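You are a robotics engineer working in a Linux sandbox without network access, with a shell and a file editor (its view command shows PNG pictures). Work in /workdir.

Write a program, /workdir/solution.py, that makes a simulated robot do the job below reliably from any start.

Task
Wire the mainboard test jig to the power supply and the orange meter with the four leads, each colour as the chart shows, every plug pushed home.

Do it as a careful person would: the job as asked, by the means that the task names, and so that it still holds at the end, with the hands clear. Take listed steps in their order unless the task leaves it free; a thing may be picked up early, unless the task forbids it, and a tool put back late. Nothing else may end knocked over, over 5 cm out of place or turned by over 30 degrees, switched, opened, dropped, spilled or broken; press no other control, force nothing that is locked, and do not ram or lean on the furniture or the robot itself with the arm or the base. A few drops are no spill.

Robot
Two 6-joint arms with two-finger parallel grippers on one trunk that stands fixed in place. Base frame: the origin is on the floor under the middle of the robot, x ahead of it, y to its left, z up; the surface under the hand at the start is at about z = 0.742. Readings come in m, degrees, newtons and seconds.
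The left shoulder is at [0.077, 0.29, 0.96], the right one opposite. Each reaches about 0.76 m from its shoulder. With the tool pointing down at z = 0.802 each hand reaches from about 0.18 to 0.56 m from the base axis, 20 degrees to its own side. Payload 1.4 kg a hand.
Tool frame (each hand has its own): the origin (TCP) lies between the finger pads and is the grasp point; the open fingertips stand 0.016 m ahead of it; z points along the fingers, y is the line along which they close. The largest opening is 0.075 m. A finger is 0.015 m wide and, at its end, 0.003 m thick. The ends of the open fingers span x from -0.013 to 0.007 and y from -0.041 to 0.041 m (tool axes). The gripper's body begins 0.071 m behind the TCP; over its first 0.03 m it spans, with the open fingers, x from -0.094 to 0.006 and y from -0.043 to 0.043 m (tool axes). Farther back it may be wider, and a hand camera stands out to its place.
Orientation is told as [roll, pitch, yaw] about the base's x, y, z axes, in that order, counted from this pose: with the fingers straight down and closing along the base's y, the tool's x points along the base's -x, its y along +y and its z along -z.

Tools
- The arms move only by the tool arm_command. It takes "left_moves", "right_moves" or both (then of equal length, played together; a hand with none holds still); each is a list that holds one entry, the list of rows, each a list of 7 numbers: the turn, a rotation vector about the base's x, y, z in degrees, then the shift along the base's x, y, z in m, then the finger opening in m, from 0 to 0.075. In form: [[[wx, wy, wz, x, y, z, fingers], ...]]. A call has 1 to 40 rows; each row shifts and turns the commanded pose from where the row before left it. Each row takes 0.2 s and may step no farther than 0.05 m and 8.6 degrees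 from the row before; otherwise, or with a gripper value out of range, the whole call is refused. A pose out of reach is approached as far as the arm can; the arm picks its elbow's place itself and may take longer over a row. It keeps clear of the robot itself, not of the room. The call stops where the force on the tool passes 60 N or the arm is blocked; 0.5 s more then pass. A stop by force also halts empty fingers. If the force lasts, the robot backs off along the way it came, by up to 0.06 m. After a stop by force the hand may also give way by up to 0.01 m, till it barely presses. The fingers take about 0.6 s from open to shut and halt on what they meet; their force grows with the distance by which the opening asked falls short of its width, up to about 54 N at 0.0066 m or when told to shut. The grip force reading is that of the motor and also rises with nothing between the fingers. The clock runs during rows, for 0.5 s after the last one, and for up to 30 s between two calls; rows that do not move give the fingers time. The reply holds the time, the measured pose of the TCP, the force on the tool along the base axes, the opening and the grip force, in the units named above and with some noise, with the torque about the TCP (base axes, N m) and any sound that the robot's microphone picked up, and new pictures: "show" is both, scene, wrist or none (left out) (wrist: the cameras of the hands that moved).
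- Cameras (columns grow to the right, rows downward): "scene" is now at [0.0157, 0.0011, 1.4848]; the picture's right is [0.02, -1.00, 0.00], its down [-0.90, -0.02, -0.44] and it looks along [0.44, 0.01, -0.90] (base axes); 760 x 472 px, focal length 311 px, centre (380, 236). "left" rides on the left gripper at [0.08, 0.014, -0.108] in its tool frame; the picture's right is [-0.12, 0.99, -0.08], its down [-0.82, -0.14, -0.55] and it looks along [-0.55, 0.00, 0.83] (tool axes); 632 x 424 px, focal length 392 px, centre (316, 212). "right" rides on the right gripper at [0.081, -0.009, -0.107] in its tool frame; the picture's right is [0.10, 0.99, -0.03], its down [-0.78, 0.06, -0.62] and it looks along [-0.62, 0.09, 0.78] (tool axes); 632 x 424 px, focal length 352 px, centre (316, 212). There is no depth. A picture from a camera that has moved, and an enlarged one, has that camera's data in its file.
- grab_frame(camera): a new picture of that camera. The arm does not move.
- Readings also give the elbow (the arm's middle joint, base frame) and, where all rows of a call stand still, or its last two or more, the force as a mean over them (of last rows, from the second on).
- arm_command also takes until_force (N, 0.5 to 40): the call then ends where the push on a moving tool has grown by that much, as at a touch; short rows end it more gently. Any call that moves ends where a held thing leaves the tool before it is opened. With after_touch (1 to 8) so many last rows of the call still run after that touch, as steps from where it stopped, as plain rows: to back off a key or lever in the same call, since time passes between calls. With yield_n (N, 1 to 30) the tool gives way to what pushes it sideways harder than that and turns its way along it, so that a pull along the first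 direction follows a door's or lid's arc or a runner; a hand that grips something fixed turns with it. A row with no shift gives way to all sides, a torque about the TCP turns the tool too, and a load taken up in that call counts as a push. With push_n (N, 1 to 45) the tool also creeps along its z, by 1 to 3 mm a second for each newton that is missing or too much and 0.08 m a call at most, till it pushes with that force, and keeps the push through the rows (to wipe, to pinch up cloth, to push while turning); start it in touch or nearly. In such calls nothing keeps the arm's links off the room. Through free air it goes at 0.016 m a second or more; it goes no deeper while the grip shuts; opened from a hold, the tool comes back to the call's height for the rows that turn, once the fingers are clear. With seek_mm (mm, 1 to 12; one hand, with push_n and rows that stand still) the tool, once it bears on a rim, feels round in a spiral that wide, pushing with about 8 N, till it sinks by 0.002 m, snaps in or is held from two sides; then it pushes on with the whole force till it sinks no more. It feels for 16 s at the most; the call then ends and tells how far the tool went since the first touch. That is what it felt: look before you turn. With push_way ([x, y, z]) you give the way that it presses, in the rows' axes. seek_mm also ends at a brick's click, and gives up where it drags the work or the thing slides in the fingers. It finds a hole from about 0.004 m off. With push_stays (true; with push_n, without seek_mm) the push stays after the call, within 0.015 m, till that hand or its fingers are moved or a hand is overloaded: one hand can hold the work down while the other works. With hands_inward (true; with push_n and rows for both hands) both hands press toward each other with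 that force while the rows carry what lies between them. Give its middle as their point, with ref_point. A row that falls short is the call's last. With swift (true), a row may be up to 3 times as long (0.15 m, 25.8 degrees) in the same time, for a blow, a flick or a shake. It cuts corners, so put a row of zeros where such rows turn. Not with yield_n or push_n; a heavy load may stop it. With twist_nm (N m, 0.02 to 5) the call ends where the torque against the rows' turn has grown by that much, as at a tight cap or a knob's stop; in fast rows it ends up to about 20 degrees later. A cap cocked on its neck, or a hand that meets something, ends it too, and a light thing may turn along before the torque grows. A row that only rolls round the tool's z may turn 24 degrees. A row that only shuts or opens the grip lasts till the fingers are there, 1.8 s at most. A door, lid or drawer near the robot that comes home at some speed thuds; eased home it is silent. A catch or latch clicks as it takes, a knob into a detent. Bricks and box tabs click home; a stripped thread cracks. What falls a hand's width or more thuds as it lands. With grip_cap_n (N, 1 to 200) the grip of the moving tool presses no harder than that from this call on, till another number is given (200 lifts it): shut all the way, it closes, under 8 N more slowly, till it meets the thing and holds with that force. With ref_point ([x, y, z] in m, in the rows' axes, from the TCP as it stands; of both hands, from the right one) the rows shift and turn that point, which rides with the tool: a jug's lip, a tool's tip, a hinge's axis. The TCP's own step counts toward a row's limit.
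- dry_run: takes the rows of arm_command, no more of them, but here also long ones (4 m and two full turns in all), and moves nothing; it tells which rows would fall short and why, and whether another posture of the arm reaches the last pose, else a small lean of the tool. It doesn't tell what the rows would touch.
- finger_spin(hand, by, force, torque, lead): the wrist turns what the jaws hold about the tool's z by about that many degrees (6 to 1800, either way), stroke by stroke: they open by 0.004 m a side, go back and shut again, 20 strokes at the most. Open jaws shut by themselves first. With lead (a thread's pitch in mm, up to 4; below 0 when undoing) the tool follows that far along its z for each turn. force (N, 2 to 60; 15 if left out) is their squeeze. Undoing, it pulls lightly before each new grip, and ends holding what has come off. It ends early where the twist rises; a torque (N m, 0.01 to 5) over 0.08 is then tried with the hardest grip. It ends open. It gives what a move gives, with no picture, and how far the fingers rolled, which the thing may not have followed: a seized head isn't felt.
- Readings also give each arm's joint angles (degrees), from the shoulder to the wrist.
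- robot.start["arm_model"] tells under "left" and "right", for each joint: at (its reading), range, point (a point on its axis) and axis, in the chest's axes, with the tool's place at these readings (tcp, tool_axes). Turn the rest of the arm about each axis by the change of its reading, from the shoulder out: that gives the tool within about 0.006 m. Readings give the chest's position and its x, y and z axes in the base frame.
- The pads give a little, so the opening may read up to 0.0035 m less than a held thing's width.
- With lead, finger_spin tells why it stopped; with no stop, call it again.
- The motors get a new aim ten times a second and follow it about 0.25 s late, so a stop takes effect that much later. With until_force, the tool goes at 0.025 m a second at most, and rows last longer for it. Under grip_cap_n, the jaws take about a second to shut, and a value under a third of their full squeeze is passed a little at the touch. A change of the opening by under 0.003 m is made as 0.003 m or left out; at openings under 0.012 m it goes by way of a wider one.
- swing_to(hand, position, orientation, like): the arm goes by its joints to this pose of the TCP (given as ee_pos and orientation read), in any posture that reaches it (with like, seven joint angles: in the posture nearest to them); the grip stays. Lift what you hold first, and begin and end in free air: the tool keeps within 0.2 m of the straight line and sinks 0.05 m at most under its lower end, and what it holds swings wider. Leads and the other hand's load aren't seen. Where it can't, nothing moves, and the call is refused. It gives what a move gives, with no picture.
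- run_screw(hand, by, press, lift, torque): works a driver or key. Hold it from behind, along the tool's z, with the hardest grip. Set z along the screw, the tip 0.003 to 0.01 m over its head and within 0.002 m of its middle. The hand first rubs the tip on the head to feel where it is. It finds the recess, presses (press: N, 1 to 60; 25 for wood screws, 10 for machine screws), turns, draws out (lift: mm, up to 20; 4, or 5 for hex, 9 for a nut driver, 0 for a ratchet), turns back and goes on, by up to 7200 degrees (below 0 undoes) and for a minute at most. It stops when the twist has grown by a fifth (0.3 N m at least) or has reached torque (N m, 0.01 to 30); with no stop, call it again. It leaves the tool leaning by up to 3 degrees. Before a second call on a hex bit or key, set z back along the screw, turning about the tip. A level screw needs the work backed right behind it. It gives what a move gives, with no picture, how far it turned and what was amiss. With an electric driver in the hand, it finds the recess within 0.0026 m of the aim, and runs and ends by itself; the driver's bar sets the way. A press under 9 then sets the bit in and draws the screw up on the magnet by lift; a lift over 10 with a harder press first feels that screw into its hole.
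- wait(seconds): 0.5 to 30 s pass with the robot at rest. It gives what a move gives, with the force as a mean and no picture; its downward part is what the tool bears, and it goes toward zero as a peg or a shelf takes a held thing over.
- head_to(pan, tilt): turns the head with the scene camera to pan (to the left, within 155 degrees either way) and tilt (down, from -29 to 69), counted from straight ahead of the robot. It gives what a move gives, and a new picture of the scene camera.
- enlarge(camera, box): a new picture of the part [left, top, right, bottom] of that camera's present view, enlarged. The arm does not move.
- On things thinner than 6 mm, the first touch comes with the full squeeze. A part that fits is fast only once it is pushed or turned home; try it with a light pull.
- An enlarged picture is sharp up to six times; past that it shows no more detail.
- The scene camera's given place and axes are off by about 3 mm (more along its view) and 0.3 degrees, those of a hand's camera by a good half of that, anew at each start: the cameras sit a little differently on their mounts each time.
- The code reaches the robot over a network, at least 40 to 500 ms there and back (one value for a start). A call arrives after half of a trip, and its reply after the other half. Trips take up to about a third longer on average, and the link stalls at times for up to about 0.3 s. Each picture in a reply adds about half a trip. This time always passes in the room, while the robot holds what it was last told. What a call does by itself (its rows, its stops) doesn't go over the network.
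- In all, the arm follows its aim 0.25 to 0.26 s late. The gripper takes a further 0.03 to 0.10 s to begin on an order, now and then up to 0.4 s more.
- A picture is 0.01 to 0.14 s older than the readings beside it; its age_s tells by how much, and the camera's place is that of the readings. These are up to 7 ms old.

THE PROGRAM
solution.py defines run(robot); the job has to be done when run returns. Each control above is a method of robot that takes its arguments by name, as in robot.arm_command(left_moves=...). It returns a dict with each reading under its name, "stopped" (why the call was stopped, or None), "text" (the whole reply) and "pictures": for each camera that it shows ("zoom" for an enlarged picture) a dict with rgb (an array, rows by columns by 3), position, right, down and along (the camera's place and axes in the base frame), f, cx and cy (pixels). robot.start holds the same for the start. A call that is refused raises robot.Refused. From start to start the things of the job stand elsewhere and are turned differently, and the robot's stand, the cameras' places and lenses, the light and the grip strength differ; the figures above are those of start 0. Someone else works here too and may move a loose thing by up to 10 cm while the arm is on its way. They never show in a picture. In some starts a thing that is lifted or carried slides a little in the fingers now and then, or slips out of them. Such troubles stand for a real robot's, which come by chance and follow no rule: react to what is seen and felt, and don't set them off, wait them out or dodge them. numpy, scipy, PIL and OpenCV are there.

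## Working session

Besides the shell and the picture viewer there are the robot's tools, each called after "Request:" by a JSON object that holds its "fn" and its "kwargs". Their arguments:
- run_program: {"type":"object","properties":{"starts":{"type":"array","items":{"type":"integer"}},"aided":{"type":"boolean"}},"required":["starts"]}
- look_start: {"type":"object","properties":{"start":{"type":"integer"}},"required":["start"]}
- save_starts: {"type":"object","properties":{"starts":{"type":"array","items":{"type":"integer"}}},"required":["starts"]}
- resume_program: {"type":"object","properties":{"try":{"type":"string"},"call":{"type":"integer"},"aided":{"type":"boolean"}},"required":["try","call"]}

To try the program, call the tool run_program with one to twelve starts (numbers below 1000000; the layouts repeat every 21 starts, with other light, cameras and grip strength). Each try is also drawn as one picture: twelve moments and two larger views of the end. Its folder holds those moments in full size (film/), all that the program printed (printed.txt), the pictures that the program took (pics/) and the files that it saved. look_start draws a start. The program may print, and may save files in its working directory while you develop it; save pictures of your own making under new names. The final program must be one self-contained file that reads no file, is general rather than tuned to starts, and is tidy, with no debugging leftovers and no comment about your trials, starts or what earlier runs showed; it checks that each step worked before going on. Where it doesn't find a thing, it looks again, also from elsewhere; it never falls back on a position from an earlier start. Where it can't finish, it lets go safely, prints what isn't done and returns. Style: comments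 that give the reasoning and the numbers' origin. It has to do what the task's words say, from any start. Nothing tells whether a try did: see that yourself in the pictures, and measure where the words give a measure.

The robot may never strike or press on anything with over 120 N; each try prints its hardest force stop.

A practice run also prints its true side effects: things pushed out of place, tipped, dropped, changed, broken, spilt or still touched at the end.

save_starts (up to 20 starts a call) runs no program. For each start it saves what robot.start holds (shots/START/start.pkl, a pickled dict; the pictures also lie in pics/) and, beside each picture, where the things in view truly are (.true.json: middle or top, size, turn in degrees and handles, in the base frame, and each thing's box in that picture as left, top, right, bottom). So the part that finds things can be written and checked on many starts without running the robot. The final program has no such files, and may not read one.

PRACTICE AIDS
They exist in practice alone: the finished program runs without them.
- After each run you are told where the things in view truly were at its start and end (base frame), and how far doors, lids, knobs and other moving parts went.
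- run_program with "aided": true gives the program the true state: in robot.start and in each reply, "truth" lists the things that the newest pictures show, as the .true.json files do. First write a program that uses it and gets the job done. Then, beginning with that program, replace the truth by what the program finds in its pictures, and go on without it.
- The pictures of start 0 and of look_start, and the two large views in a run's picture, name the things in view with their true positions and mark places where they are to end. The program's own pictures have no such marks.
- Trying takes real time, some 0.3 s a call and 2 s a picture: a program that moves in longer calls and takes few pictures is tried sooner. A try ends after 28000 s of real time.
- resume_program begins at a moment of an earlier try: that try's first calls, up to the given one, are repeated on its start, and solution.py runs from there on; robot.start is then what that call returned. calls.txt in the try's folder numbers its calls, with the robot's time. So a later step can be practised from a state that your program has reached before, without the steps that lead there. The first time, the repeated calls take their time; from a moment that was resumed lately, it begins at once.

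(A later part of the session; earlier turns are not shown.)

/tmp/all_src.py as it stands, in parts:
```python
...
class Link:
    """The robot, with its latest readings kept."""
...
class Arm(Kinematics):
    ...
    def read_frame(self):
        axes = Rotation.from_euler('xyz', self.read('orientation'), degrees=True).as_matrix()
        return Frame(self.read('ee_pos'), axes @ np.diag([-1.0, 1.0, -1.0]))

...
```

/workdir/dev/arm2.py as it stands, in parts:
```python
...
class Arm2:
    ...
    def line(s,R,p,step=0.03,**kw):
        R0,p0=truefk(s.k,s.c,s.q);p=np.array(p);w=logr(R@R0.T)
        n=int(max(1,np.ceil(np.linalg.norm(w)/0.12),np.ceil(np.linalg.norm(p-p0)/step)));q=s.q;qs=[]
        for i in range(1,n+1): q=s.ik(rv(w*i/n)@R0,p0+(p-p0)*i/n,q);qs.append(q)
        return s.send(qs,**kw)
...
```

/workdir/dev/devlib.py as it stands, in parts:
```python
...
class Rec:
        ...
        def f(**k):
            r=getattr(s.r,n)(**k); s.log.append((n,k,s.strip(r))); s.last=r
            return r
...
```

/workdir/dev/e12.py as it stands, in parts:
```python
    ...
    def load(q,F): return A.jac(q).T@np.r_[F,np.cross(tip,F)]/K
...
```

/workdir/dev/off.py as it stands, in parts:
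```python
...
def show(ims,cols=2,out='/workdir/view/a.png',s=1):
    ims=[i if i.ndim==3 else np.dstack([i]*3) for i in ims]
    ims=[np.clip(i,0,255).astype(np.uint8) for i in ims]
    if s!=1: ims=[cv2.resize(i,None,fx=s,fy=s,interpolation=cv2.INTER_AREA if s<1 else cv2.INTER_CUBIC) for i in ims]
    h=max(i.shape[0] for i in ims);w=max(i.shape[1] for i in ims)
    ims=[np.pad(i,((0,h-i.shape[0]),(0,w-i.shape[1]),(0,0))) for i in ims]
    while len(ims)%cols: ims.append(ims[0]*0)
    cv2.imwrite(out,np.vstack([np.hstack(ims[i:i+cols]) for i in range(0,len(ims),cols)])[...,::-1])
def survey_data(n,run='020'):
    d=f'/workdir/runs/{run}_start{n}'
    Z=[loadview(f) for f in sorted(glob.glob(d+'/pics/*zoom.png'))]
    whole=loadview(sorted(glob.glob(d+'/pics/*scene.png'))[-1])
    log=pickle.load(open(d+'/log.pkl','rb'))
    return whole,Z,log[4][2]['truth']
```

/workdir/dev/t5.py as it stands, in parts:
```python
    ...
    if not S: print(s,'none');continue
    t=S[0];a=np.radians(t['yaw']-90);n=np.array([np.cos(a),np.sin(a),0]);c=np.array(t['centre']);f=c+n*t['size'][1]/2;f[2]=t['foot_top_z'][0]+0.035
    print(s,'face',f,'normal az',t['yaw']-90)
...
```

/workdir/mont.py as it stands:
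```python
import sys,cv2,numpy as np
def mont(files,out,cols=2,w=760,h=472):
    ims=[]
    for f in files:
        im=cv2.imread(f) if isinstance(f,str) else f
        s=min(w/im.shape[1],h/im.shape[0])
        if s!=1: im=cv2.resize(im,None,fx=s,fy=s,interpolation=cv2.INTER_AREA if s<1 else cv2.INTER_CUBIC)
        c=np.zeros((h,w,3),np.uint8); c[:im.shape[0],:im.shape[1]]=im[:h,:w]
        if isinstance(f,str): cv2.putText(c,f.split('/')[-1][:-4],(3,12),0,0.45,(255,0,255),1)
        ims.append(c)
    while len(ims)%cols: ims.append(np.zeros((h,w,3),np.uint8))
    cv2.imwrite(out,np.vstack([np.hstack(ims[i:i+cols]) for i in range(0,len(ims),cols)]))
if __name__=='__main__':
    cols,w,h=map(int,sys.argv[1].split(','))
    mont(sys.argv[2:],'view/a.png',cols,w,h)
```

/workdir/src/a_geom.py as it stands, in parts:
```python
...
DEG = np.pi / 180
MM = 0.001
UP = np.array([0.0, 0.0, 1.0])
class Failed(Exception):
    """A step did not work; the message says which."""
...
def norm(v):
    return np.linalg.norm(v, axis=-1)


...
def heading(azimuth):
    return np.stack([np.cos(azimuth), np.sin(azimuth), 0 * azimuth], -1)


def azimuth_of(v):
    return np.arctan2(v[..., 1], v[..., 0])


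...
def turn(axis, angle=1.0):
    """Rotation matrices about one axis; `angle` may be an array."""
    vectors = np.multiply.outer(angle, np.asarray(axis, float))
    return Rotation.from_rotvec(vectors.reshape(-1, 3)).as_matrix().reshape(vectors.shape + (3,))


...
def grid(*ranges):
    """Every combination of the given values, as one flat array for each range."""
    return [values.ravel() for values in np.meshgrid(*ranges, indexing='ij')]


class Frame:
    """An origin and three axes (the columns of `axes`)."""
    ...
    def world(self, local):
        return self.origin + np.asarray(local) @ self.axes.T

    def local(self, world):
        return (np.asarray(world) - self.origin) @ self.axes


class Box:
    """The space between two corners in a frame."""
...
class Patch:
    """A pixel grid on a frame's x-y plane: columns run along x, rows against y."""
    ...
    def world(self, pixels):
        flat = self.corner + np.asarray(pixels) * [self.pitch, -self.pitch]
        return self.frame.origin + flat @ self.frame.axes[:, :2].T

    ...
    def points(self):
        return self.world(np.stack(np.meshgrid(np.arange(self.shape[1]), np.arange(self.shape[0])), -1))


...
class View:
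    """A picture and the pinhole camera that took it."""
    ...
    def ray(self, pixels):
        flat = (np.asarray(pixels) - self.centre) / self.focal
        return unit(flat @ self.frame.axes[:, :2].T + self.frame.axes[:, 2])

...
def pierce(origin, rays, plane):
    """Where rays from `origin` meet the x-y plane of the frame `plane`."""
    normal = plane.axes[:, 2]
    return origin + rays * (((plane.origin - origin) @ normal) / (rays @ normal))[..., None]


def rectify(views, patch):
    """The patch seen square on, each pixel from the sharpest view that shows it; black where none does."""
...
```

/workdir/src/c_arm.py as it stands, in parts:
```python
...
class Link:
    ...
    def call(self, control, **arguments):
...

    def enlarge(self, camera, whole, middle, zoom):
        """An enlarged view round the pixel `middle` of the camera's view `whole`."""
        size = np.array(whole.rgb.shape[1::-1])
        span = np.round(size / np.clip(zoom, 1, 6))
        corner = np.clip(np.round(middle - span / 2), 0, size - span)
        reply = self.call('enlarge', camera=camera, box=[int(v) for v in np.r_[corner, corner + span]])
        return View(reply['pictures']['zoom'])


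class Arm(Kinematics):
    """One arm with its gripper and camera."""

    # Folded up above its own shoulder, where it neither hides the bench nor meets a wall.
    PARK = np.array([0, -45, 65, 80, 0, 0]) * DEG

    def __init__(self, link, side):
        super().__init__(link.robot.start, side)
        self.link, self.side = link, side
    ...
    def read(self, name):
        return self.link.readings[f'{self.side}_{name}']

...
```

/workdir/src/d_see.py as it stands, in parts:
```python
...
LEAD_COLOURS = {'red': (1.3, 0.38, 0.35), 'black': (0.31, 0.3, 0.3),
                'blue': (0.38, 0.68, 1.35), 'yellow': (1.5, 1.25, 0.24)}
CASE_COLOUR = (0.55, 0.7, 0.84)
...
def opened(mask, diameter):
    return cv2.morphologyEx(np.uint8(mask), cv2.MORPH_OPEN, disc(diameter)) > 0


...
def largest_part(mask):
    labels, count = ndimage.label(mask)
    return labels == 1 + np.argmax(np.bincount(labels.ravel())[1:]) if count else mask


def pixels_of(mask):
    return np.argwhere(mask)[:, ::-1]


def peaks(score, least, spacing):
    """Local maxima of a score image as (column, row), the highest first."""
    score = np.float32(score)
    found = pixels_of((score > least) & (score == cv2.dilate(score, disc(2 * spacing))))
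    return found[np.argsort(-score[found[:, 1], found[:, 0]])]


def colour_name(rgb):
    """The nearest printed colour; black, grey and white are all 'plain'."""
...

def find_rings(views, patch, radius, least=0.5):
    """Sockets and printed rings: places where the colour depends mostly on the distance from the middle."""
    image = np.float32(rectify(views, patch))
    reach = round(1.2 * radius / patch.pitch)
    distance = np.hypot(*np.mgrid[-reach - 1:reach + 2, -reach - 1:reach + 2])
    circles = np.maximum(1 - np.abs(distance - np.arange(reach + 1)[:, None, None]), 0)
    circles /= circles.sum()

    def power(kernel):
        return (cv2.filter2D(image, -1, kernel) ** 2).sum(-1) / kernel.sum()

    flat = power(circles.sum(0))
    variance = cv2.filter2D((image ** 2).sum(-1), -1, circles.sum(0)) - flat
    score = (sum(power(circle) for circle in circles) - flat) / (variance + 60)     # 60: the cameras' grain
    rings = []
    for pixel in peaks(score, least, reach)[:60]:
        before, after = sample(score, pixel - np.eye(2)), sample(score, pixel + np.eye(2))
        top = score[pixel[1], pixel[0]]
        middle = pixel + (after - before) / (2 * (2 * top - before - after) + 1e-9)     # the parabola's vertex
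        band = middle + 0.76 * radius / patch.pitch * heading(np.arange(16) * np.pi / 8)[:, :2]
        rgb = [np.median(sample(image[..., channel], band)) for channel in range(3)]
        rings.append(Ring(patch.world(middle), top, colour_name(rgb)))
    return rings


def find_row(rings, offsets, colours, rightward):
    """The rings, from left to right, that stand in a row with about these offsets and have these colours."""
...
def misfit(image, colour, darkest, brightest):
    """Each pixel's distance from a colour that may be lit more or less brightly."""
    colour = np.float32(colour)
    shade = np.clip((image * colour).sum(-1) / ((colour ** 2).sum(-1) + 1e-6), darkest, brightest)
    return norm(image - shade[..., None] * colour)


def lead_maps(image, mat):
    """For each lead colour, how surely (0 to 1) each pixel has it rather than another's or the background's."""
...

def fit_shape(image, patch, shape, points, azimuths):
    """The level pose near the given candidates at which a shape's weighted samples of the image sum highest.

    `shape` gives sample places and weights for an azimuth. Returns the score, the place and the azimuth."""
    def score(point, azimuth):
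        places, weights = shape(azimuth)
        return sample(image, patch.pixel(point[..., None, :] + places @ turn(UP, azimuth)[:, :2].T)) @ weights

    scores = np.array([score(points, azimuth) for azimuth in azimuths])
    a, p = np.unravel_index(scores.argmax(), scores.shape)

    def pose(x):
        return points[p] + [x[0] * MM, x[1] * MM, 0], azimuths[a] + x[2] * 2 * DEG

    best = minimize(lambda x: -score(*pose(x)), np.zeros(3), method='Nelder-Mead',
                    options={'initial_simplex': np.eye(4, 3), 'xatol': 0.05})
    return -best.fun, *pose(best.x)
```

View /workdir/view/a.png

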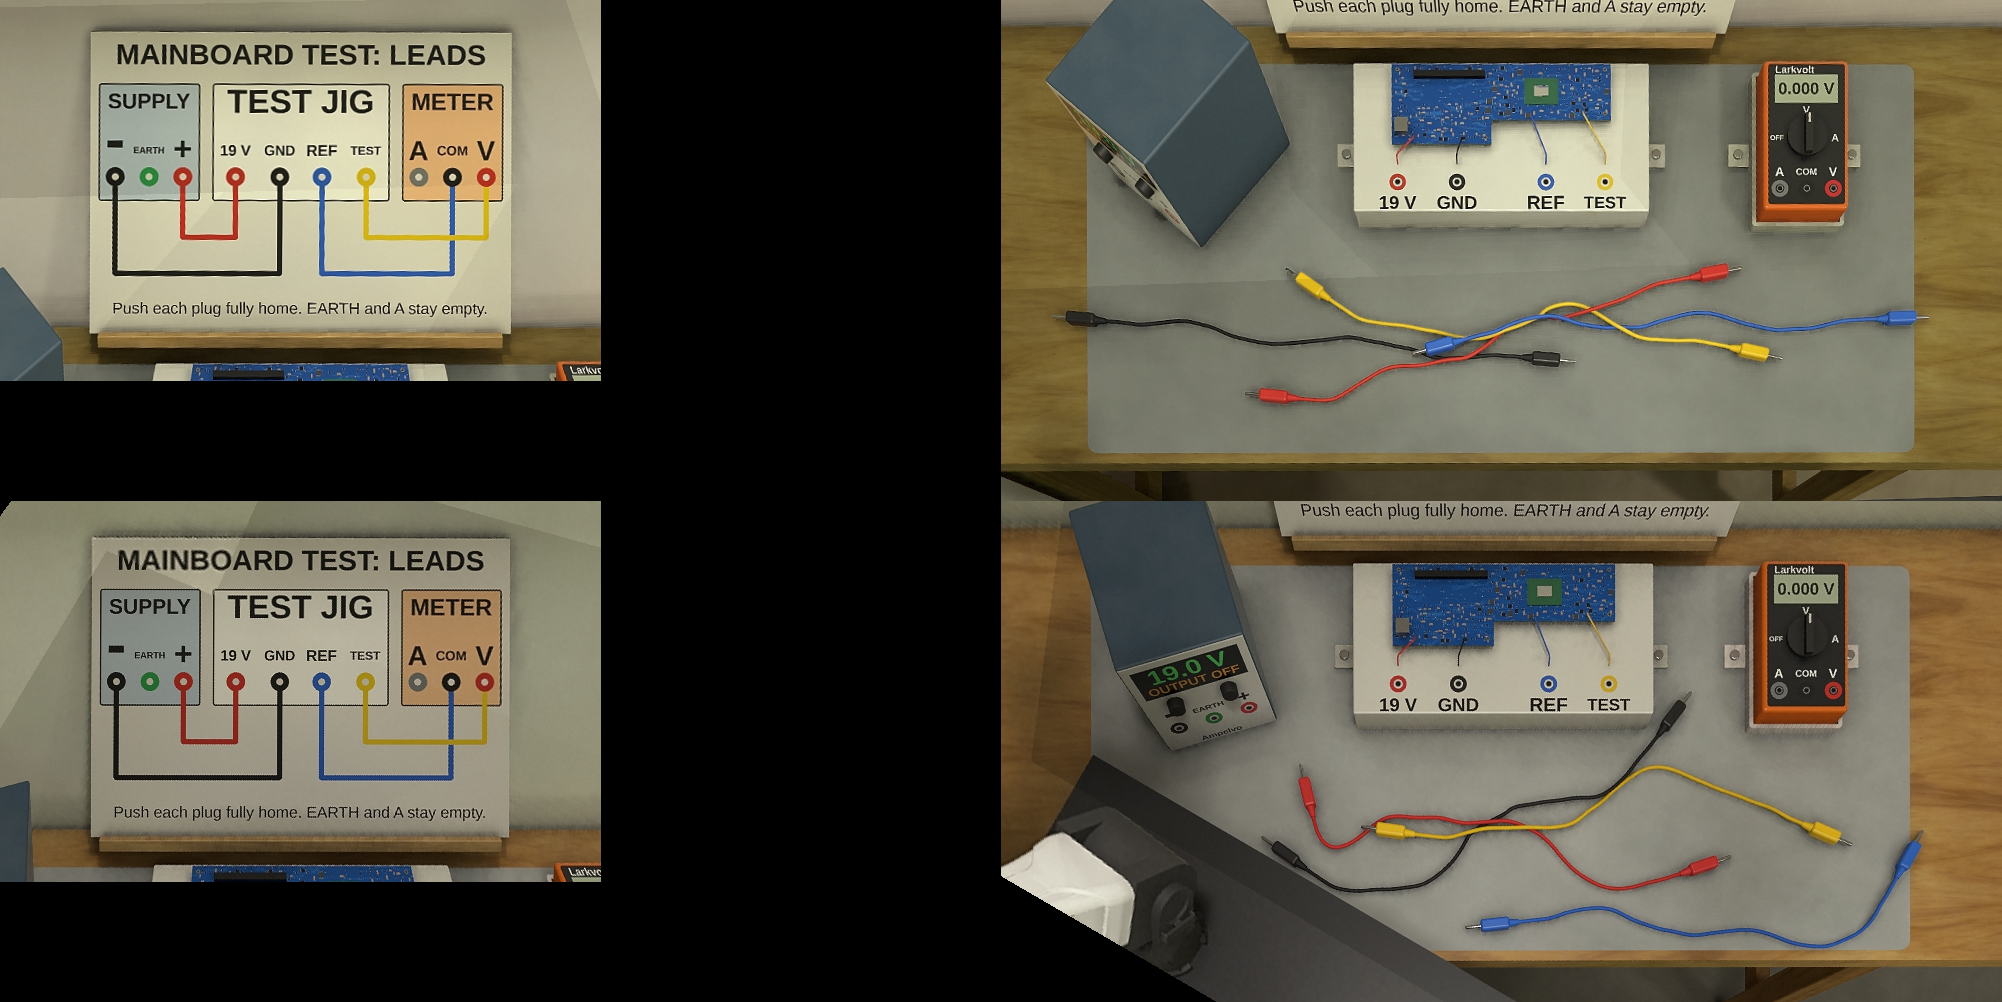

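```bash
cd /workdir && python3 - <<'EOF'
s=open('src/c_arm.py').read()
i=s.index('    def enlarge(');j=s.index('class Arm(')
s=s[:i]+'''    def enlarge(self, camera, whole, points, focal):
        """The camera's view `whole`, and as many enlarged views of that focal length as it takes to show the points."""
        size = np.array(whole.rgb.shape[1::-1])
        span = np.round(size / np.clip(focal / whole.focal, 1, 6))
        pixels = np.clip(whole.pixel(points).reshape(-1, 2), 0, size)
        counts = np.ceil(np.ptp(pixels, axis=0) / (0.95 * span) + 1e-6)
        views = [whole]
        for index in itertools.product(*map(np.arange, counts)):
            middle = (pixels.min(0) + pixels.max(0)) / 2 + (index - (counts - 1) / 2) * 0.95 * span
            if np.any(np.all(np.abs(pixels - middle) < span / 2, axis=1)):
                corner = np.clip(np.round(middle - span / 2), 0, size - span)
                reply = self.call('enlarge', camera=camera, box=[int(v) for v in np.r_[corner, corner + span]])
                views.append(View(reply['pictures']['zoom']))
        return views


'''+s[j:]
open('src/c_arm.py','w').write(s)
EOF
cat > src/e_bench.py <<'EOF'
# ---------------------------------------------------------------- the bench

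# Sizes of the equipment, measured in rectified pictures. They all vary together by a few percent,
# so each is multiplied by the scale that the length of the jig's row of sockets gives.
JIG_SOCKETS, JIG_HEIGHT = np.array([-103, -44, 44, 103]) * MM, 28 * MM
METER_SOCKETS, METER_HEIGHT = np.array([-26, 0, 26]) * MM, 36 * MM
SUPPLY_SOCKETS, SUPPLY_SOCKET_HEIGHT = np.array([-33.5, 0, 33.5]) * MM, 35 * MM
SUPPLY_SIZE = np.array([113, 138, 126]) * MM
RING_RADIUS = 8.5 * MM
PLUG_WIDTH, PLUG_LENGTH, PIN_LENGTH, SLEEVE_LENGTH = 12 * MM, 29 * MM, 16 * MM, 10 * MM
LEAD_LENGTH = 0.44

# The sockets from left to right, on the bench as on the chart.
SOCKET_NAMES = ['supply -', 'supply EARTH', 'supply +', 'jig 19 V', 'jig GND', 'jig REF', 'jig TEST',
                'meter A', 'meter COM', 'meter V']

BASE = Frame(np.zeros(3), np.eye(3))

Socket = namedtuple('Socket', 'panel colour')       # the panel's origin is the hole, its z points out of it
Plug = namedtuple('Plug', 'colour middle azimuth score')    # the body's middle and the pin's heading


class Bench:
    """What the scene camera has found.

    `frame` lies on the bench top under the middle of the jig's sockets: x runs along them to the
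    right, y toward the wall."""

    def __init__(self, link):
        self.link = link
        self.height = 0.742         # good to about 0.01 m; calibrating an arm measures it
        self.sockets, self.wired, self.plugs = {}, {}, []

    def photograph(self, points, focal=1150, pan=0):
        """Views that show the points; a focal length of 1150 px resolves 0.75 mm on the bench."""
        whole = View(self.link.call('head_to', pan=pan, tilt=58)['pictures']['scene'])
        return self.link.enlarge('scene', whole, points, focal)

    def find_fixtures(self, views):
        """Locate the jig and the meter, which are screwed down, and the chart behind the jig."""
        ahead = Frame.level([0, 0, self.height + JIG_HEIGHT], -90 * DEG)
        rings = find_rings(views, Patch(ahead, (-0.6, 0.6), (0.2, 0.8), 0.8 * MM), RING_RADIUS)
        jig = find_row(rings, JIG_SOCKETS, ['red', 'plain', 'blue', 'yellow'], ahead.axes[:, 0])
        meter = find_row(rings, METER_SOCKETS, ['plain', 'plain', 'red'], ahead.axes[:, 0])
        if not (jig and meter):
            raise Failed('the sockets of the jig and the meter were not found')
        self.eye = views[0].frame.origin
        row = jig[-1].point - jig[0].point
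        self.scale = norm(row) / np.ptp(JIG_SOCKETS)
        for name, ring in zip(SOCKET_NAMES[3:], jig + meter):
            top = self.height + self.scale * (JIG_HEIGHT if 'jig' in name else METER_HEIGHT)
            point = pierce(self.eye, ring.point - self.eye, Frame.level(top * UP, 0))
            self.sockets[name] = Socket(Frame.level(point, azimuth_of(row)), ring.colour)
        middle = np.mean([self.sockets[name].panel.origin for name in SOCKET_NAMES[3:7]], axis=0)
        self.frame = Frame.level(np.r_[middle[:2], self.height], azimuth_of(row))
        # The chart, 0.42 m wide, leans against the wall by about 7 degrees.
        leaning = Frame(self.frame.world([0, 0.122, 0]), self.frame.axes @ turn([1, 0, 0], 83 * DEG))
        self.chart = Patch(leaning, (-0.21, 0.21), (0.05, 0.34), 0.7 * MM)

    def plane(self, height):
        return Frame(self.frame.world(height * UP), self.frame.axes)

    def read_chart(self, views):
        """The two sockets for each lead colour: the chart's rings that have a line of that colour below them."""
        rings = find_rings(views, self.chart, 9.5 * MM)
        level = np.median([ring.point[2] for ring in rings[:len(SOCKET_NAMES)]] or [0])
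        rings = [ring for ring in rings if abs(ring.point[2] - level) < 5 * MM and ring.score > 0.6]
        rings.sort(key=lambda ring: self.frame.local(ring.point)[0])
        if [ring.colour for ring in rings[3:]] != [self.sockets[name].colour for name in SOCKET_NAMES[3:]]:
            raise Failed("the chart's rings do not match the sockets")
        self.supply_colours = [ring.colour for ring in rings[:3]]
        image = cv2.medianBlur(rectify(views, self.chart), 3)
        paper = np.median(image)
        wiring = {colour: [] for colour in LEAD_COLOURS}
        for name, ring in zip(SOCKET_NAMES, rings):
            column, row = np.round(self.chart.pixel(ring.point) + [0, 35 * MM / self.chart.pitch]).astype(int)
            colour = 'black' if image[row, column].max() < 0.45 * paper else colour_name(image[row, column] * 1.0)
            wiring.get(colour, []).append(name)
        if any(len(names) != 2 for names in wiring.values()):
            raise Failed('the chart does not show two ends for each lead')
        return wiring

    def find_supply(self, views):
        """Fit a rectangle to the supply's top. `supply` lies under the middle of its front panel, y into the case."""
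        width, depth, height = self.scale * SUPPLY_SIZE
        patch = Patch(self.plane(height), (-0.56, 0.05), (-0.26, 0.22), MM)
        image = np.float32(cv2.GaussianBlur(rectify(views, patch), (0, 0), 0.8) / self.mat)
        bluish = (misfit(image, CASE_COLOUR, 0.65, 1.4) < 0.13) & (image[..., 2] > 1.22 * image[..., 0])
        case = largest_part(opened(bluish, 15))
        if not case.any():
            raise Failed('the supply was not found')
        # Of the case's faces, the top shows farthest from the camera.
        away = norm(patch.points()[case] - self.eye)
        top = np.median(image[case][away > np.percentile(away, 70)], axis=0)
        likeness = np.exp(-(misfit(image, top, 0.92, 1.1) / 0.12) ** 2)
        places = np.transpose(grid(*[np.arange(-0.08, 0.081, 2 * MM)] * 2))
        outline = outline_weights(places, (np.abs(places) - [width / 2, depth / 2]).max(1), 4 * MM)
        near = patch.world(pixels_of(largest_part(opened(likeness > 0.5, 15))).mean(0))
        near = near + np.transpose(grid(*[np.arange(-12, 13, 4) * MM] * 2, [0]))
        # The panel is the short side that faces the front of the bench.
        azimuths = azimuth_of(self.frame.axes[:, 0]) + np.arange(-90, 90, 3) * DEG
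        score, middle, azimuth = fit_shape(likeness, patch, lambda _: outline, near, azimuths)
        if score < 0.4:
            raise Failed("the supply's outline was not found")
        self.supply = Frame.level(Frame.level(middle, azimuth).world([0, -depth / 2, -height]), azimuth)
        for name, offset, colour in zip(SOCKET_NAMES, SUPPLY_SOCKETS, self.supply_colours):
            hole = self.supply.world(self.scale * np.array([offset, 0, SUPPLY_SOCKET_HEIGHT]))
            self.sockets[name] = Socket(Frame(hole, self.supply.axes @ turn([1, 0, 0], 90 * DEG)), colour)
        return score

    def devices(self):
        """Boxes round the three devices, their knobs and the plugs that are in."""
        meter = Frame(np.r_[self.sockets['meter COM'].panel.origin[:2], self.height], self.frame.axes)
        width, depth, height = SUPPLY_SIZE / MM
        boxes = [(self.frame, [-150, -31, 0], [150, 100, JIG_HEIGHT / MM]),
                 (self.frame, [-110, 30, 0], [115, 100, 45]),                   # the mainboard
                 (self.frame, [-166, 30, 0], [166, 60, 6]),                     # the mounting tabs
                 (meter, [-47, -25, 0], [47, 130, METER_HEIGHT / MM]),
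                 (meter, [-22, 28, 0], [22, 74, 48]),                           # the range dial
                 (meter, [-68, 40, 0], [68, 70, 6]),
                 (self.supply, [-width / 2, 0, 0], [width / 2, depth, height]),
                 (self.supply, [-30, -12, 63], [30, 0, 79])]                    # the knobs
        boxes += [(self.sockets[name].panel, [-7, -7, 0], [7, 7, 40]) for name in self.wired]
        return [Box(frame, np.multiply(low, self.scale * MM), np.multiply(high, self.scale * MM))
                for frame, low, high in boxes]

    def open_ground(self, patch, eye):
        """Mask of where the bench top is not hidden from `eye` by a device or the robot's base plate."""
        mask = np.uint8(np.abs(self.frame.local(patch.points())[..., 1] + 0.07) < 0.2)
        for box in self.devices() + [Box(BASE, [0, -0.43, self.height], [0.16, 0.43, 0.77])]:
            corners = box.corners()
            corners[:, 2] = np.minimum(corners[:, 2], eye[2] - 0.03)
            outline = patch.pixel(pierce(eye, corners - eye, patch.frame))
            cv2.fillConvexPoly(mask, cv2.convexHull(np.int32(np.round(outline))), 0)
        return mask

    def find_plugs(self, colour, likeness, patch, eye):
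        """The plugs that show in one colour's map, the clearest first."""
        half_length, half_width, sleeve = self.scale * np.array([PLUG_LENGTH / 2, PLUG_WIDTH / 2, SLEEVE_LENGTH])
        places = np.transpose(grid(np.linspace(-1, 1, 41) * (half_length + sleeve), np.linspace(-13, 13, 23) * MM))
        thickness = cv2.GaussianBlur(likeness, (0, 0), 5 * MM / patch.pitch)
        plugs = []
        for pixel in peaks(thickness, 0.45, 15 * MM / patch.pitch)[:12]:
            near = patch.world(pixel)

            def shape(azimuth):
                # Seen at a slant, the body's sides widen its outline.
                slant = np.abs(Frame.level(eye, azimuth).local(near)[:2]) / (eye[2] - near[2])
                body = (np.abs(places) - [half_length, half_width] - 0.6 * half_width * slant).max(1)
                tail = np.maximum(places[:, 0], np.abs(places[:, 1]) - half_width / 2)
                return outline_weights(places, np.minimum(body, tail), 2.5 * MM)

            around = near + np.transpose(grid(*[np.arange(-6, 7, 3) * MM] * 2, [0]))
            fits = [fit_shape(likeness, patch, shape, around, np.arange(0, 360, 10) * DEG)]
            fits.append(fit_shape(likeness, patch, shape, around, [fits[0][2] + np.pi]))
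            score, middle, azimuth = max(fits, key=lambda fit: fit[0])
            plugs.append(Plug(colour, middle, azimuth, score))
        return [plug for plug in sorted(plugs, key=lambda plug: -plug.score) if plug.score > 0.3 and
                not any(other.score > plug.score and norm(other.middle - plug.middle) < 10 * MM for other in plugs)]

    def ground(self):
        """The part of the bench where leads may lie, at the height of a lying plug's axis."""
        return Patch(self.plane(self.scale * PLUG_WIDTH / 2), (-0.54, 0.52), (-0.28, 0.14), 0.8 * MM)

    def survey(self, views):
        """Locate everything that is loose."""
        self.views, patch = views, self.ground()
        self.mat = np.median(rectify(views, Patch(self.frame, (-0.3, 0.3), (-0.2, -0.06), 3 * MM)), axis=(0, 1))
        self.sscore = self.find_supply(views)
        ground = self.open_ground(patch, self.eye)
        self.maps = {colour: ground * likeness for colour, likeness in lead_maps(rectify(views, patch), self.mat).items()}
        self.plugs = []
        for colour, likeness in self.maps.items():
            self.plugs += self.find_plugs(colour, likeness, patch, self.eye)[:3 - list(self.wired.values()).count(colour)]


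EOF
python3 - <<'EOF'
s=open('/workdir/src/d_see.py').read()
s=s.replace('''def fit_shape(''','''def outline_weights(places, outside, blur):
    """Weights that take the mean just inside an outline less the mean just outside it."""
    weights = -outside * np.exp(-0.5 * (outside / blur) ** 2)
    weights /= np.where(weights > 0, weights[weights > 0].sum(), -weights[weights < 0].sum())
    return places[np.abs(outside) < 3 * blur], weights[np.abs(outside) < 3 * blur]


def fit_shape(''').replace('def find_rings(views, patch, radius, least=0.5):','def find_rings(views, patch, radius):').replace('peaks(score, least, reach)[:60]','peaks(score, 0.35, reach)[:80]')
open('/workdir/src/d_see.py','w').write(s)
EOF
cat >> dev/off.py <<'EOF'
def shot_truth(n):
    j=json.load(open(glob.glob(f'/workdir/shots/{n%21}/**/*scene*.true.json',recursive=True)[0])); return j if isinstance(j,list) else j.get('things',j)
def bench_of(n):
    whole,Z,truth=survey_data(n)
    b=Bench(None); b.height=np.median([t['foot_top_z'][0] for t in truth if 'plug' in t['name']])
    V=[whole]+Z; b.find_fixtures(V); b.wiring=b.read_chart(V); b.survey(V)
    return b,V,truth
def overlay(b):
    P=b.ground(); im=np.full(P.shape+(3,),200.0)
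    for c,m in b.maps.items(): im+=m[...,None]*(np.array(LEAD_COLOURS[c])*140-im)
    im=np.uint8(im)
    for p in b.plugs:
        a=P.pixel(p.middle).astype(int);e=P.pixel(p.middle+0.04*heading(p.azimuth)).astype(int)
        cv2.line(im,tuple(a),tuple(e),(0,160,0),2);cv2.putText(im,'%.2f'%p.score,tuple(a+[0,-15]),0,0.8,(150,0,150),2)
    return im
EOF
cat > /tmp/t.py <<'EOF'
exec(open('/workdir/dev/off.py').read())
ims=[]
for n in [21,1,2,3,4,5,6,7,8,9]:
    t0=time.time()
    b,V,truth=bench_of(n)
    T=[t for t in shot_truth(n) if 'supply' in t['name']][0]
    print(n,round(time.time()-t0,1),b.wiring if n==21 else '', 'supply',round(b.sscore,2),np.round((b.supply.world([0,0.063*b.scale,0])-T['centre'])[:2]*1e3,1),round(np.degrees(azimuth_of(b.supply.axes[:,0]))-T['yaw'],1))
    E=[]
    for t in truth:
        if 'plug' in t['name']:
            p=min([p for p in b.plugs if p.colour in t['name']],key=lambda p:norm(p.middle-t['centre']))
            E.append([*((p.middle+0.008*heading(p.azimuth)-t['centre'])[:2]*1e3),(np.degrees(p.azimuth)-t['yaw'])%180-90])
    E=np.array(E);m=np.median(E,0);print('   med',m.round(1),'maxdev',np.abs(E-m).max(0).round(1))
    pn=b.sockets['supply EARTH'].panel
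    R=find_rings(V,Patch(pn,(-0.06,0.06),(-0.03,0.03),0.0006),RING_RADIUS*b.scale)
    print('   ',[(r.colour,round(float(r.score),2),np.round(pn.local(r.point)[:2]*1e3/b.scale,1).tolist()) for r in R])
    ims.append(overlay(b))
show(ims,3,s=0.5)
EOF
python3 /tmp/t.py
```

```text
21 5.4 {'red': ['supply +', 'jig 19 V'], 'black': ['supply -', 'jig GND'], 'blue': ['jig REF', 'meter COM'], 'yellow': ['jig TEST', 'meter V']} supply 0.85 [-1.3 -1.8] 0.3
   med [-1.  -1.4  0.6] maxdev [1.9 1.7 2.9]
    [('plain', 0.89, [-38.6, -5.4]), ('red', 0.86, [32.0, -6.5]), ('green', 0.85, [-3.4, -6.1]), ('plain', 0.54, [-34.4, 16.0]), ('plain', 0.53, [17.7, 14.6]), ('plain', 0.44, [-21.0, -29.9])]
1 5.3  supply 0.91 [1.8 2.3] 0.2
   med [3.6 1.7 0.3] maxdev [1.2 1.3 1.4]
    [('plain', 0.81, [-40.6, -6.7]), ('plain', 0.78, [62.1, -30.9]), ('red', 0.76, [30.4, -6.9]), ('plain', 0.74, [-4.9, -6.8]), ('plain', 0.55, [-44.5, 12.4]), ('plain', 0.55, [8.0, 12.3]), ('plain', 0.47, [30.9, 11.6]), ('plain', 0.42, [-22.6, -30.9])]
2 5.3  supply 0.92 [-1.6 -4.7] -0.2
   med [ 1.4 -2.7 -0.7] maxdev [1.  1.7 1.6]
    [('plain', 0.8, [-40.1, -6.2]), ('red', 0.79, [30.5, -6.9]), ('plain', 0.75, [-4.7, -6.6]), ('plain', 0.56, [8.4, 11.8]), ('plain', 0.55, [-43.8, 12.4]), ('plain', 0.46, [30.9, 11.6]), ('plain', 0.44, [-22.0, -29.8])]
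3 5.4  supply 0.86 [4.7 2.2] -0.7
   med [ 4.1 -1.3  0.4] maxdev [1.6 4.4 3.6]
    [('plain', 0.66, [26.4, 5.4]), ('plain', 0.59, [61.6, -30.7]), ('red', 0.54, [25.8, -14.0]), ('plain', 0.41, [4.1, -30.6]), ('plain', 0.37, [-46.5, -14.9]), ('plain', 0.36, [-22.6, 3.9])]
4 5.3  supply 0.93 [-5.6 -3.6] -0.3
   med [-3.8 -3.6 -0.5] maxdev [1.4 1.1 2.8]
    [('green', 0.88, [0.8, -5.5]), ('red', 0.86, [36.2, -5.5]), ('plain', 0.84, [-34.6, -5.5]), ('plain', 0.46, [27.2, 19.6]), ('plain', 0.45, [-24.9, 19.5]), ('plain', 0.35, [-16.9, -30.9])]
5 5.4  supply 0.89 [4.3 1.2] 0.2
   med [5.  1.7 0.6] maxdev [1.8 1.1 2.8]
    [('plain', 0.88, [-36.7, -6.3]), ('green', 0.87, [-1.2, -6.3]), ('red', 0.86, [34.3, -6.2]), ('plain', 0.49, [22.7, 20.1]), ('plain', 0.42, [-29.3, 19.8])]
6 5.4  supply 0.91 [ 5.8 -4.5] -0.5
   med [ 7.  -3.6 -0.6] maxdev [1.7 1.6 1.4]
    [('plain', 0.78, [-39.8, -5.9]), ('red', 0.77, [30.4, -6.6]), ('green', 0.65, [-4.8, -6.4]), ('plain', 0.54, [4.3, 8.9]), ('plain', 0.52, [30.7, 11.8]), ('plain', 0.51, [-48.3, 9.5]), ('plain', 0.43, [-21.8, -29.2])]
7 5.1  supply 0.94 [3.  0.4] 0.3
   med [ 2.8 -2.   0.7] maxdev [1.4 4.4 3. ]
    [('green', 0.9, [-0.1, -5.2]), ('plain', 0.87, [-35.4, -5.1]), ('red', 0.86, [35.2, -5.3]), ('plain', 0.57, [-17.7, -28.8]), ('plain', 0.44, [25.3, 21.2]), ('plain', 0.4, [-26.2, 20.9])]
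8 5.3  supply 0.92 [-0.9 -1. ] 0.1
   med [-0.8  1.5  0.6] maxdev [0.9 0.6 1.6]
    [('plain', 0.85, [-37.6, -4.9]), ('red', 0.84, [33.4, -5.9]), ('green', 0.84, [-2.1, -5.5]), ('plain', 0.45, [22.1, 18.5]), ('plain', 0.43, [-29.9, 19.3])]
9 5.3  supply 0.94 [-1.  -3.6] -0.6
   med [-2.6 -1.3 -0.9] maxdev [3.9 0.8 3.1]
    [('green', 0.87, [-2.5, -5.7]), ('red', 0.84, [33.1, -5.9]), ('plain', 0.82, [-38.0, -5.4]), ('plain', 0.5, [19.7, 19.4]), ('plain', 0.44, [-33.0, 18.9]), ('plain', 0.41, [63.3, -31.4])]
```

View /workdir/view/a.png

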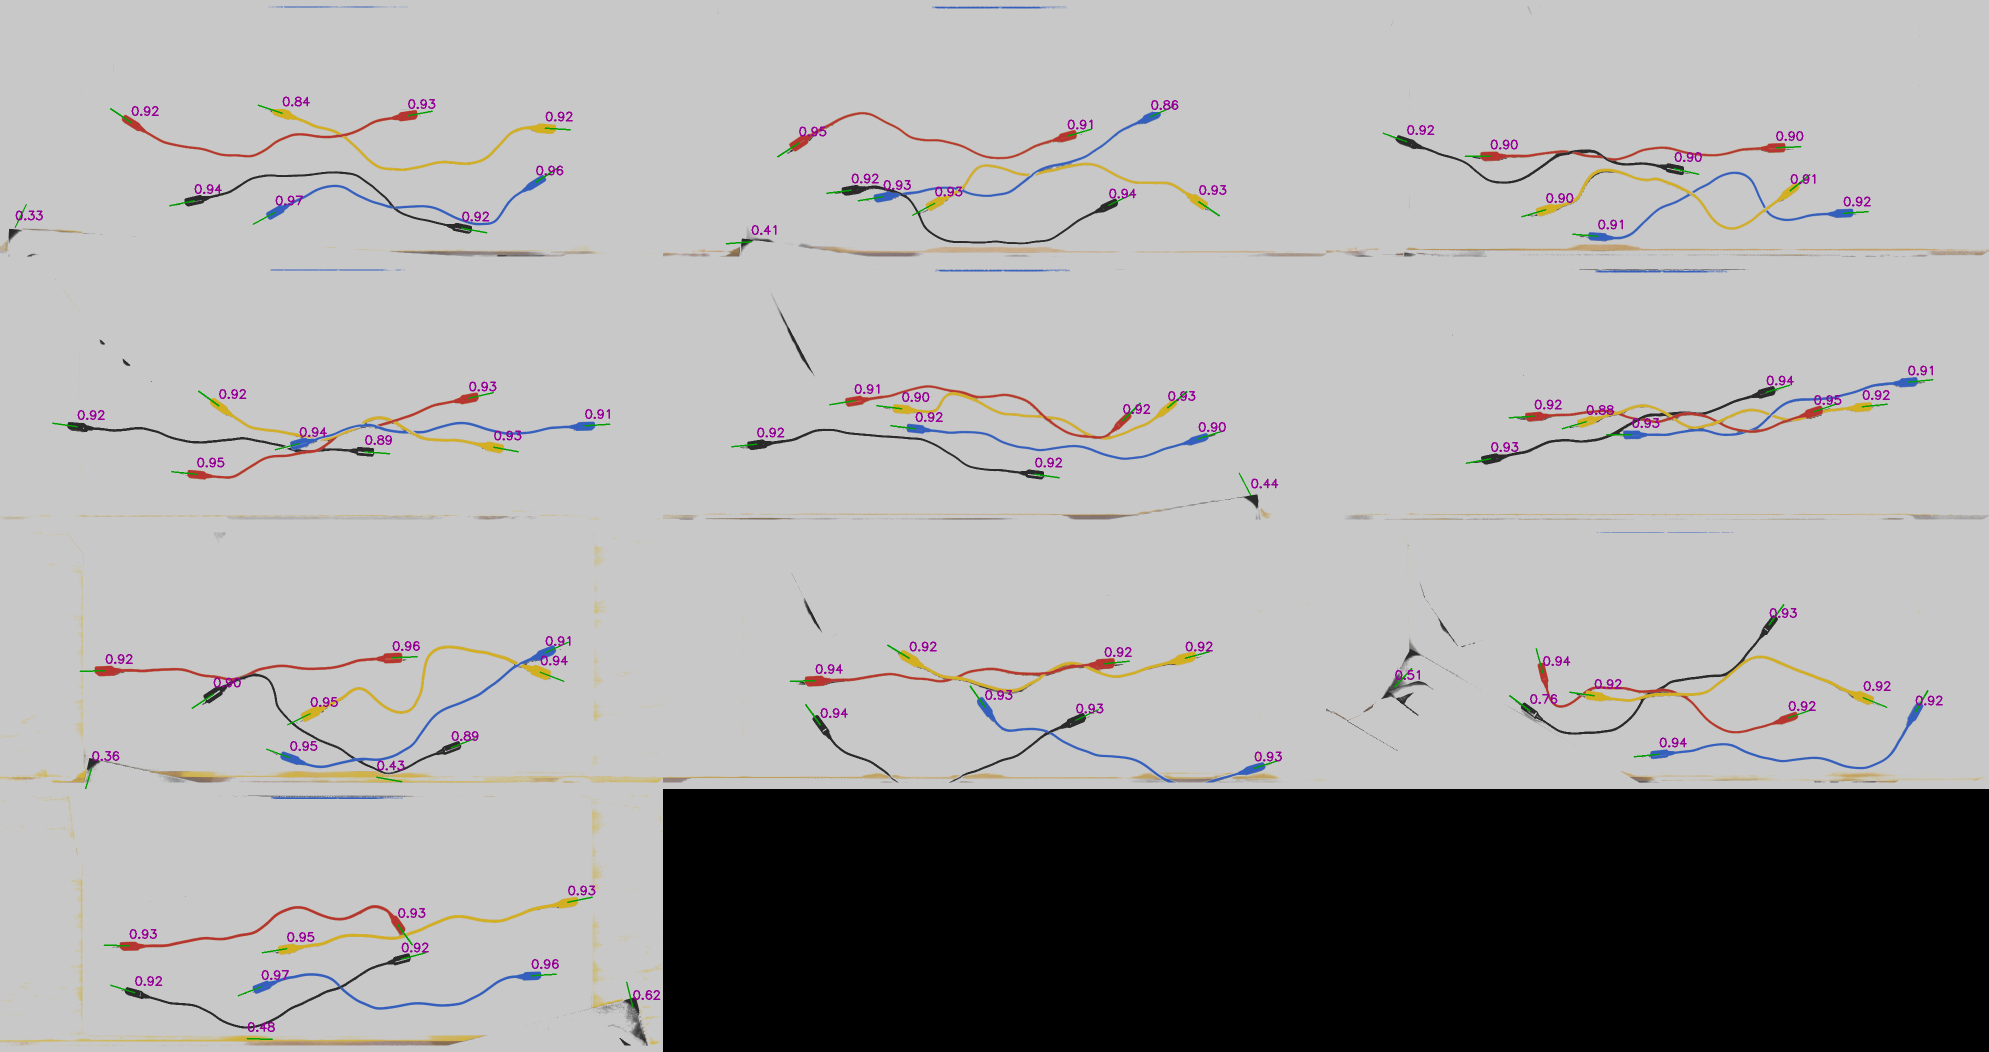

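```bash
cd /workdir && cat > /tmp/t.py <<'EOF'
exec(open('/workdir/dev/off.py').read())
b,V,truth=bench_of(8)
a=rectify(V,Patch(Frame.level([0.2,0.33,0.755],-90*DEG),(-0.2,0.15),(-0.1,0.1),0.0005))
ims=[a]
for n in (8,1):
    b,V,truth=bench_of(n)
    ims.append(rectify(V,Patch(Frame(b.supply.world([0,0.069*b.scale,0.126*b.scale]),b.supply.axes),np.array([-0.1,0.1])*b.scale,np.array([-0.1,0.1])*b.scale,0.0005*b.scale))[:400])
show([np.hstack([i[:400] for i in ims])],1)
EOF
python3 /tmp/t.py
```

```text
(no output)
```

View /workdir/view/a.png

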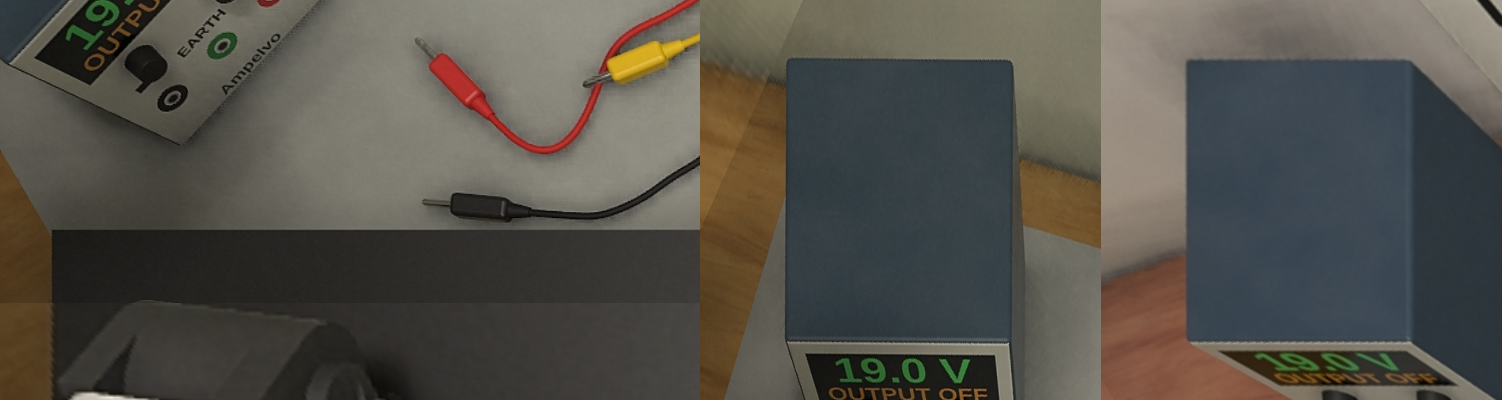

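```bash
cd /workdir && python3 - <<'EOF'
s=open('src/e_bench.py').read()
s=s.replace('np.array([-33.5, 0, 33.5]) * MM, 35 * MM','np.array([-35.1, 0, 35.1]) * MM, 35 * MM')
s=s.replace('np.array([113, 138, 126]) * MM','np.array([112, 145, 126]) * MM      # the blue top ends 2 mm short of front and back')
s=s.replace('[width / 2, depth / 2]).max(1), 4 * MM)','[width / 2, depth / 2 - 2 * MM]).max(1), 4 * MM)')
s=s.replace('[-30, -12, 63], [30, 0, 79]','[-34, -10, 66], [34, 0, 81]')
s=s.replace('[Box(BASE, [0, -0.43, self.height], [0.16, 0.43, 0.77])]','[BASE_PLATE]')
s=s.replace('BASE = Frame(np.zeros(3), np.eye(3))\n','BASE = Frame(np.zeros(3), np.eye(3))\nBASE_PLATE = Box(BASE, [-0.1, -0.43, 0.75], [0.16, 0.43, 0.87])      # the robot\'s, on which both arms stand\n')
s=s.replace('[-110, 30, 0], [115, 100, 45]','[-110, 30, 0], [115, 104, 45]')
s=s.replace('plug.score > 0.3 and','plug.score > 0.6 and').replace('[:3 - list(','[:2 - list(')
s=s.replace('self.sscore = self.find_supply(views)','self.find_supply(views)').replace('''colour)
        return score
''','''colour)
''')
open('src/e_bench.py','w').write(s)
EOF
cat > /tmp/t.py <<'EOF'
exec(open('/workdir/dev/off.py').read())
class R: pass
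for n in range(11):
    r=R(); r.start=pickle.load(open(f'shots/{n}/start.pkl','rb')); L=Link(r); o=[]
    for s in('left','right'):
        a=Arm(L,s); v=View(r.start['pictures'][s]); f=a.read_frame(); al=f.axes.T@v.frame.axes[:,2]
        top=f.axes.T@v.ray([316,0])
        o+=[np.round(f.local(v.frame.origin)*1e3),round(v.focal),'axis',round(np.degrees(np.arctan2(-al[0],al[2]))),'top',round(np.degrees(np.arctan2(-top[0],top[2]))),'|']
    print(n,*o)
print(np.degrees(a.limits).T,a.hand,a.lengths,a.foot)
EOF
python3 /tmp/t.py; python3 mont.py 3,632,424 runs/020_start1/pics/000_left.png runs/020_start5/pics/000_right.png runs/020_start4/pics/004_scene.png
```

```text
0 [  80.   14. -108.] 392 axis 34 top 6 | [  81.  -10. -107.] 352 axis 38 top 7 |
1 [  78.    9. -111.] 359 axis 38 top 8 | [  78.   -7. -110.] 346 axis 37 top 6 |
2 [  79.    8. -109.] 406 axis 38 top 10 | [  80.   -7. -107.] 344 axis 35 top 3 |
3 [  83.   10. -107.] 340 axis 41 top 10 | [  78.  -13. -111.] 358 axis 39 top 9 |
4 [  78.    5. -110.] 422 axis 38 top 12 | [  79.   -3. -111.] 348 axis 38 top 6 |
5 [  87.    8. -111.] 364 axis 42 top 12 | [  86.   -8. -109.] 394 axis 41 top 13 |
6 [  84.    8. -112.] 382 axis 37 top 8 | [  75.  -13. -107.] 392 axis 40 top 11 |
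7 [  86.   11. -111.] 366 axis 38 top 8 | [  86.   -5. -112.] 410 axis 33 top 6 |
8 [  82.    6. -106.] 424 axis 37 top 10 | [  79.   -3. -107.] 342 axis 35 top 3 |
9 [  78.    3. -106.] 353 axis 34 top 3 | [  78.   -3. -110.] 403 axis 42 top 14 |
10 [  84.   14. -109.] 367 axis 42 top 11 | [  81.   -4. -111.] 379 axis 39 top 10 |
[[-100.      -87.9965   12.      -74.2884  -88.     -118.    ]
 [ 100.      118.0035  161.235   101.7116   88.      118.    ]] [ 0.044  -0.      0.1663] [0.264  0.2522 0.074 ] [ 0.0599 -0.3     0.9601]
```

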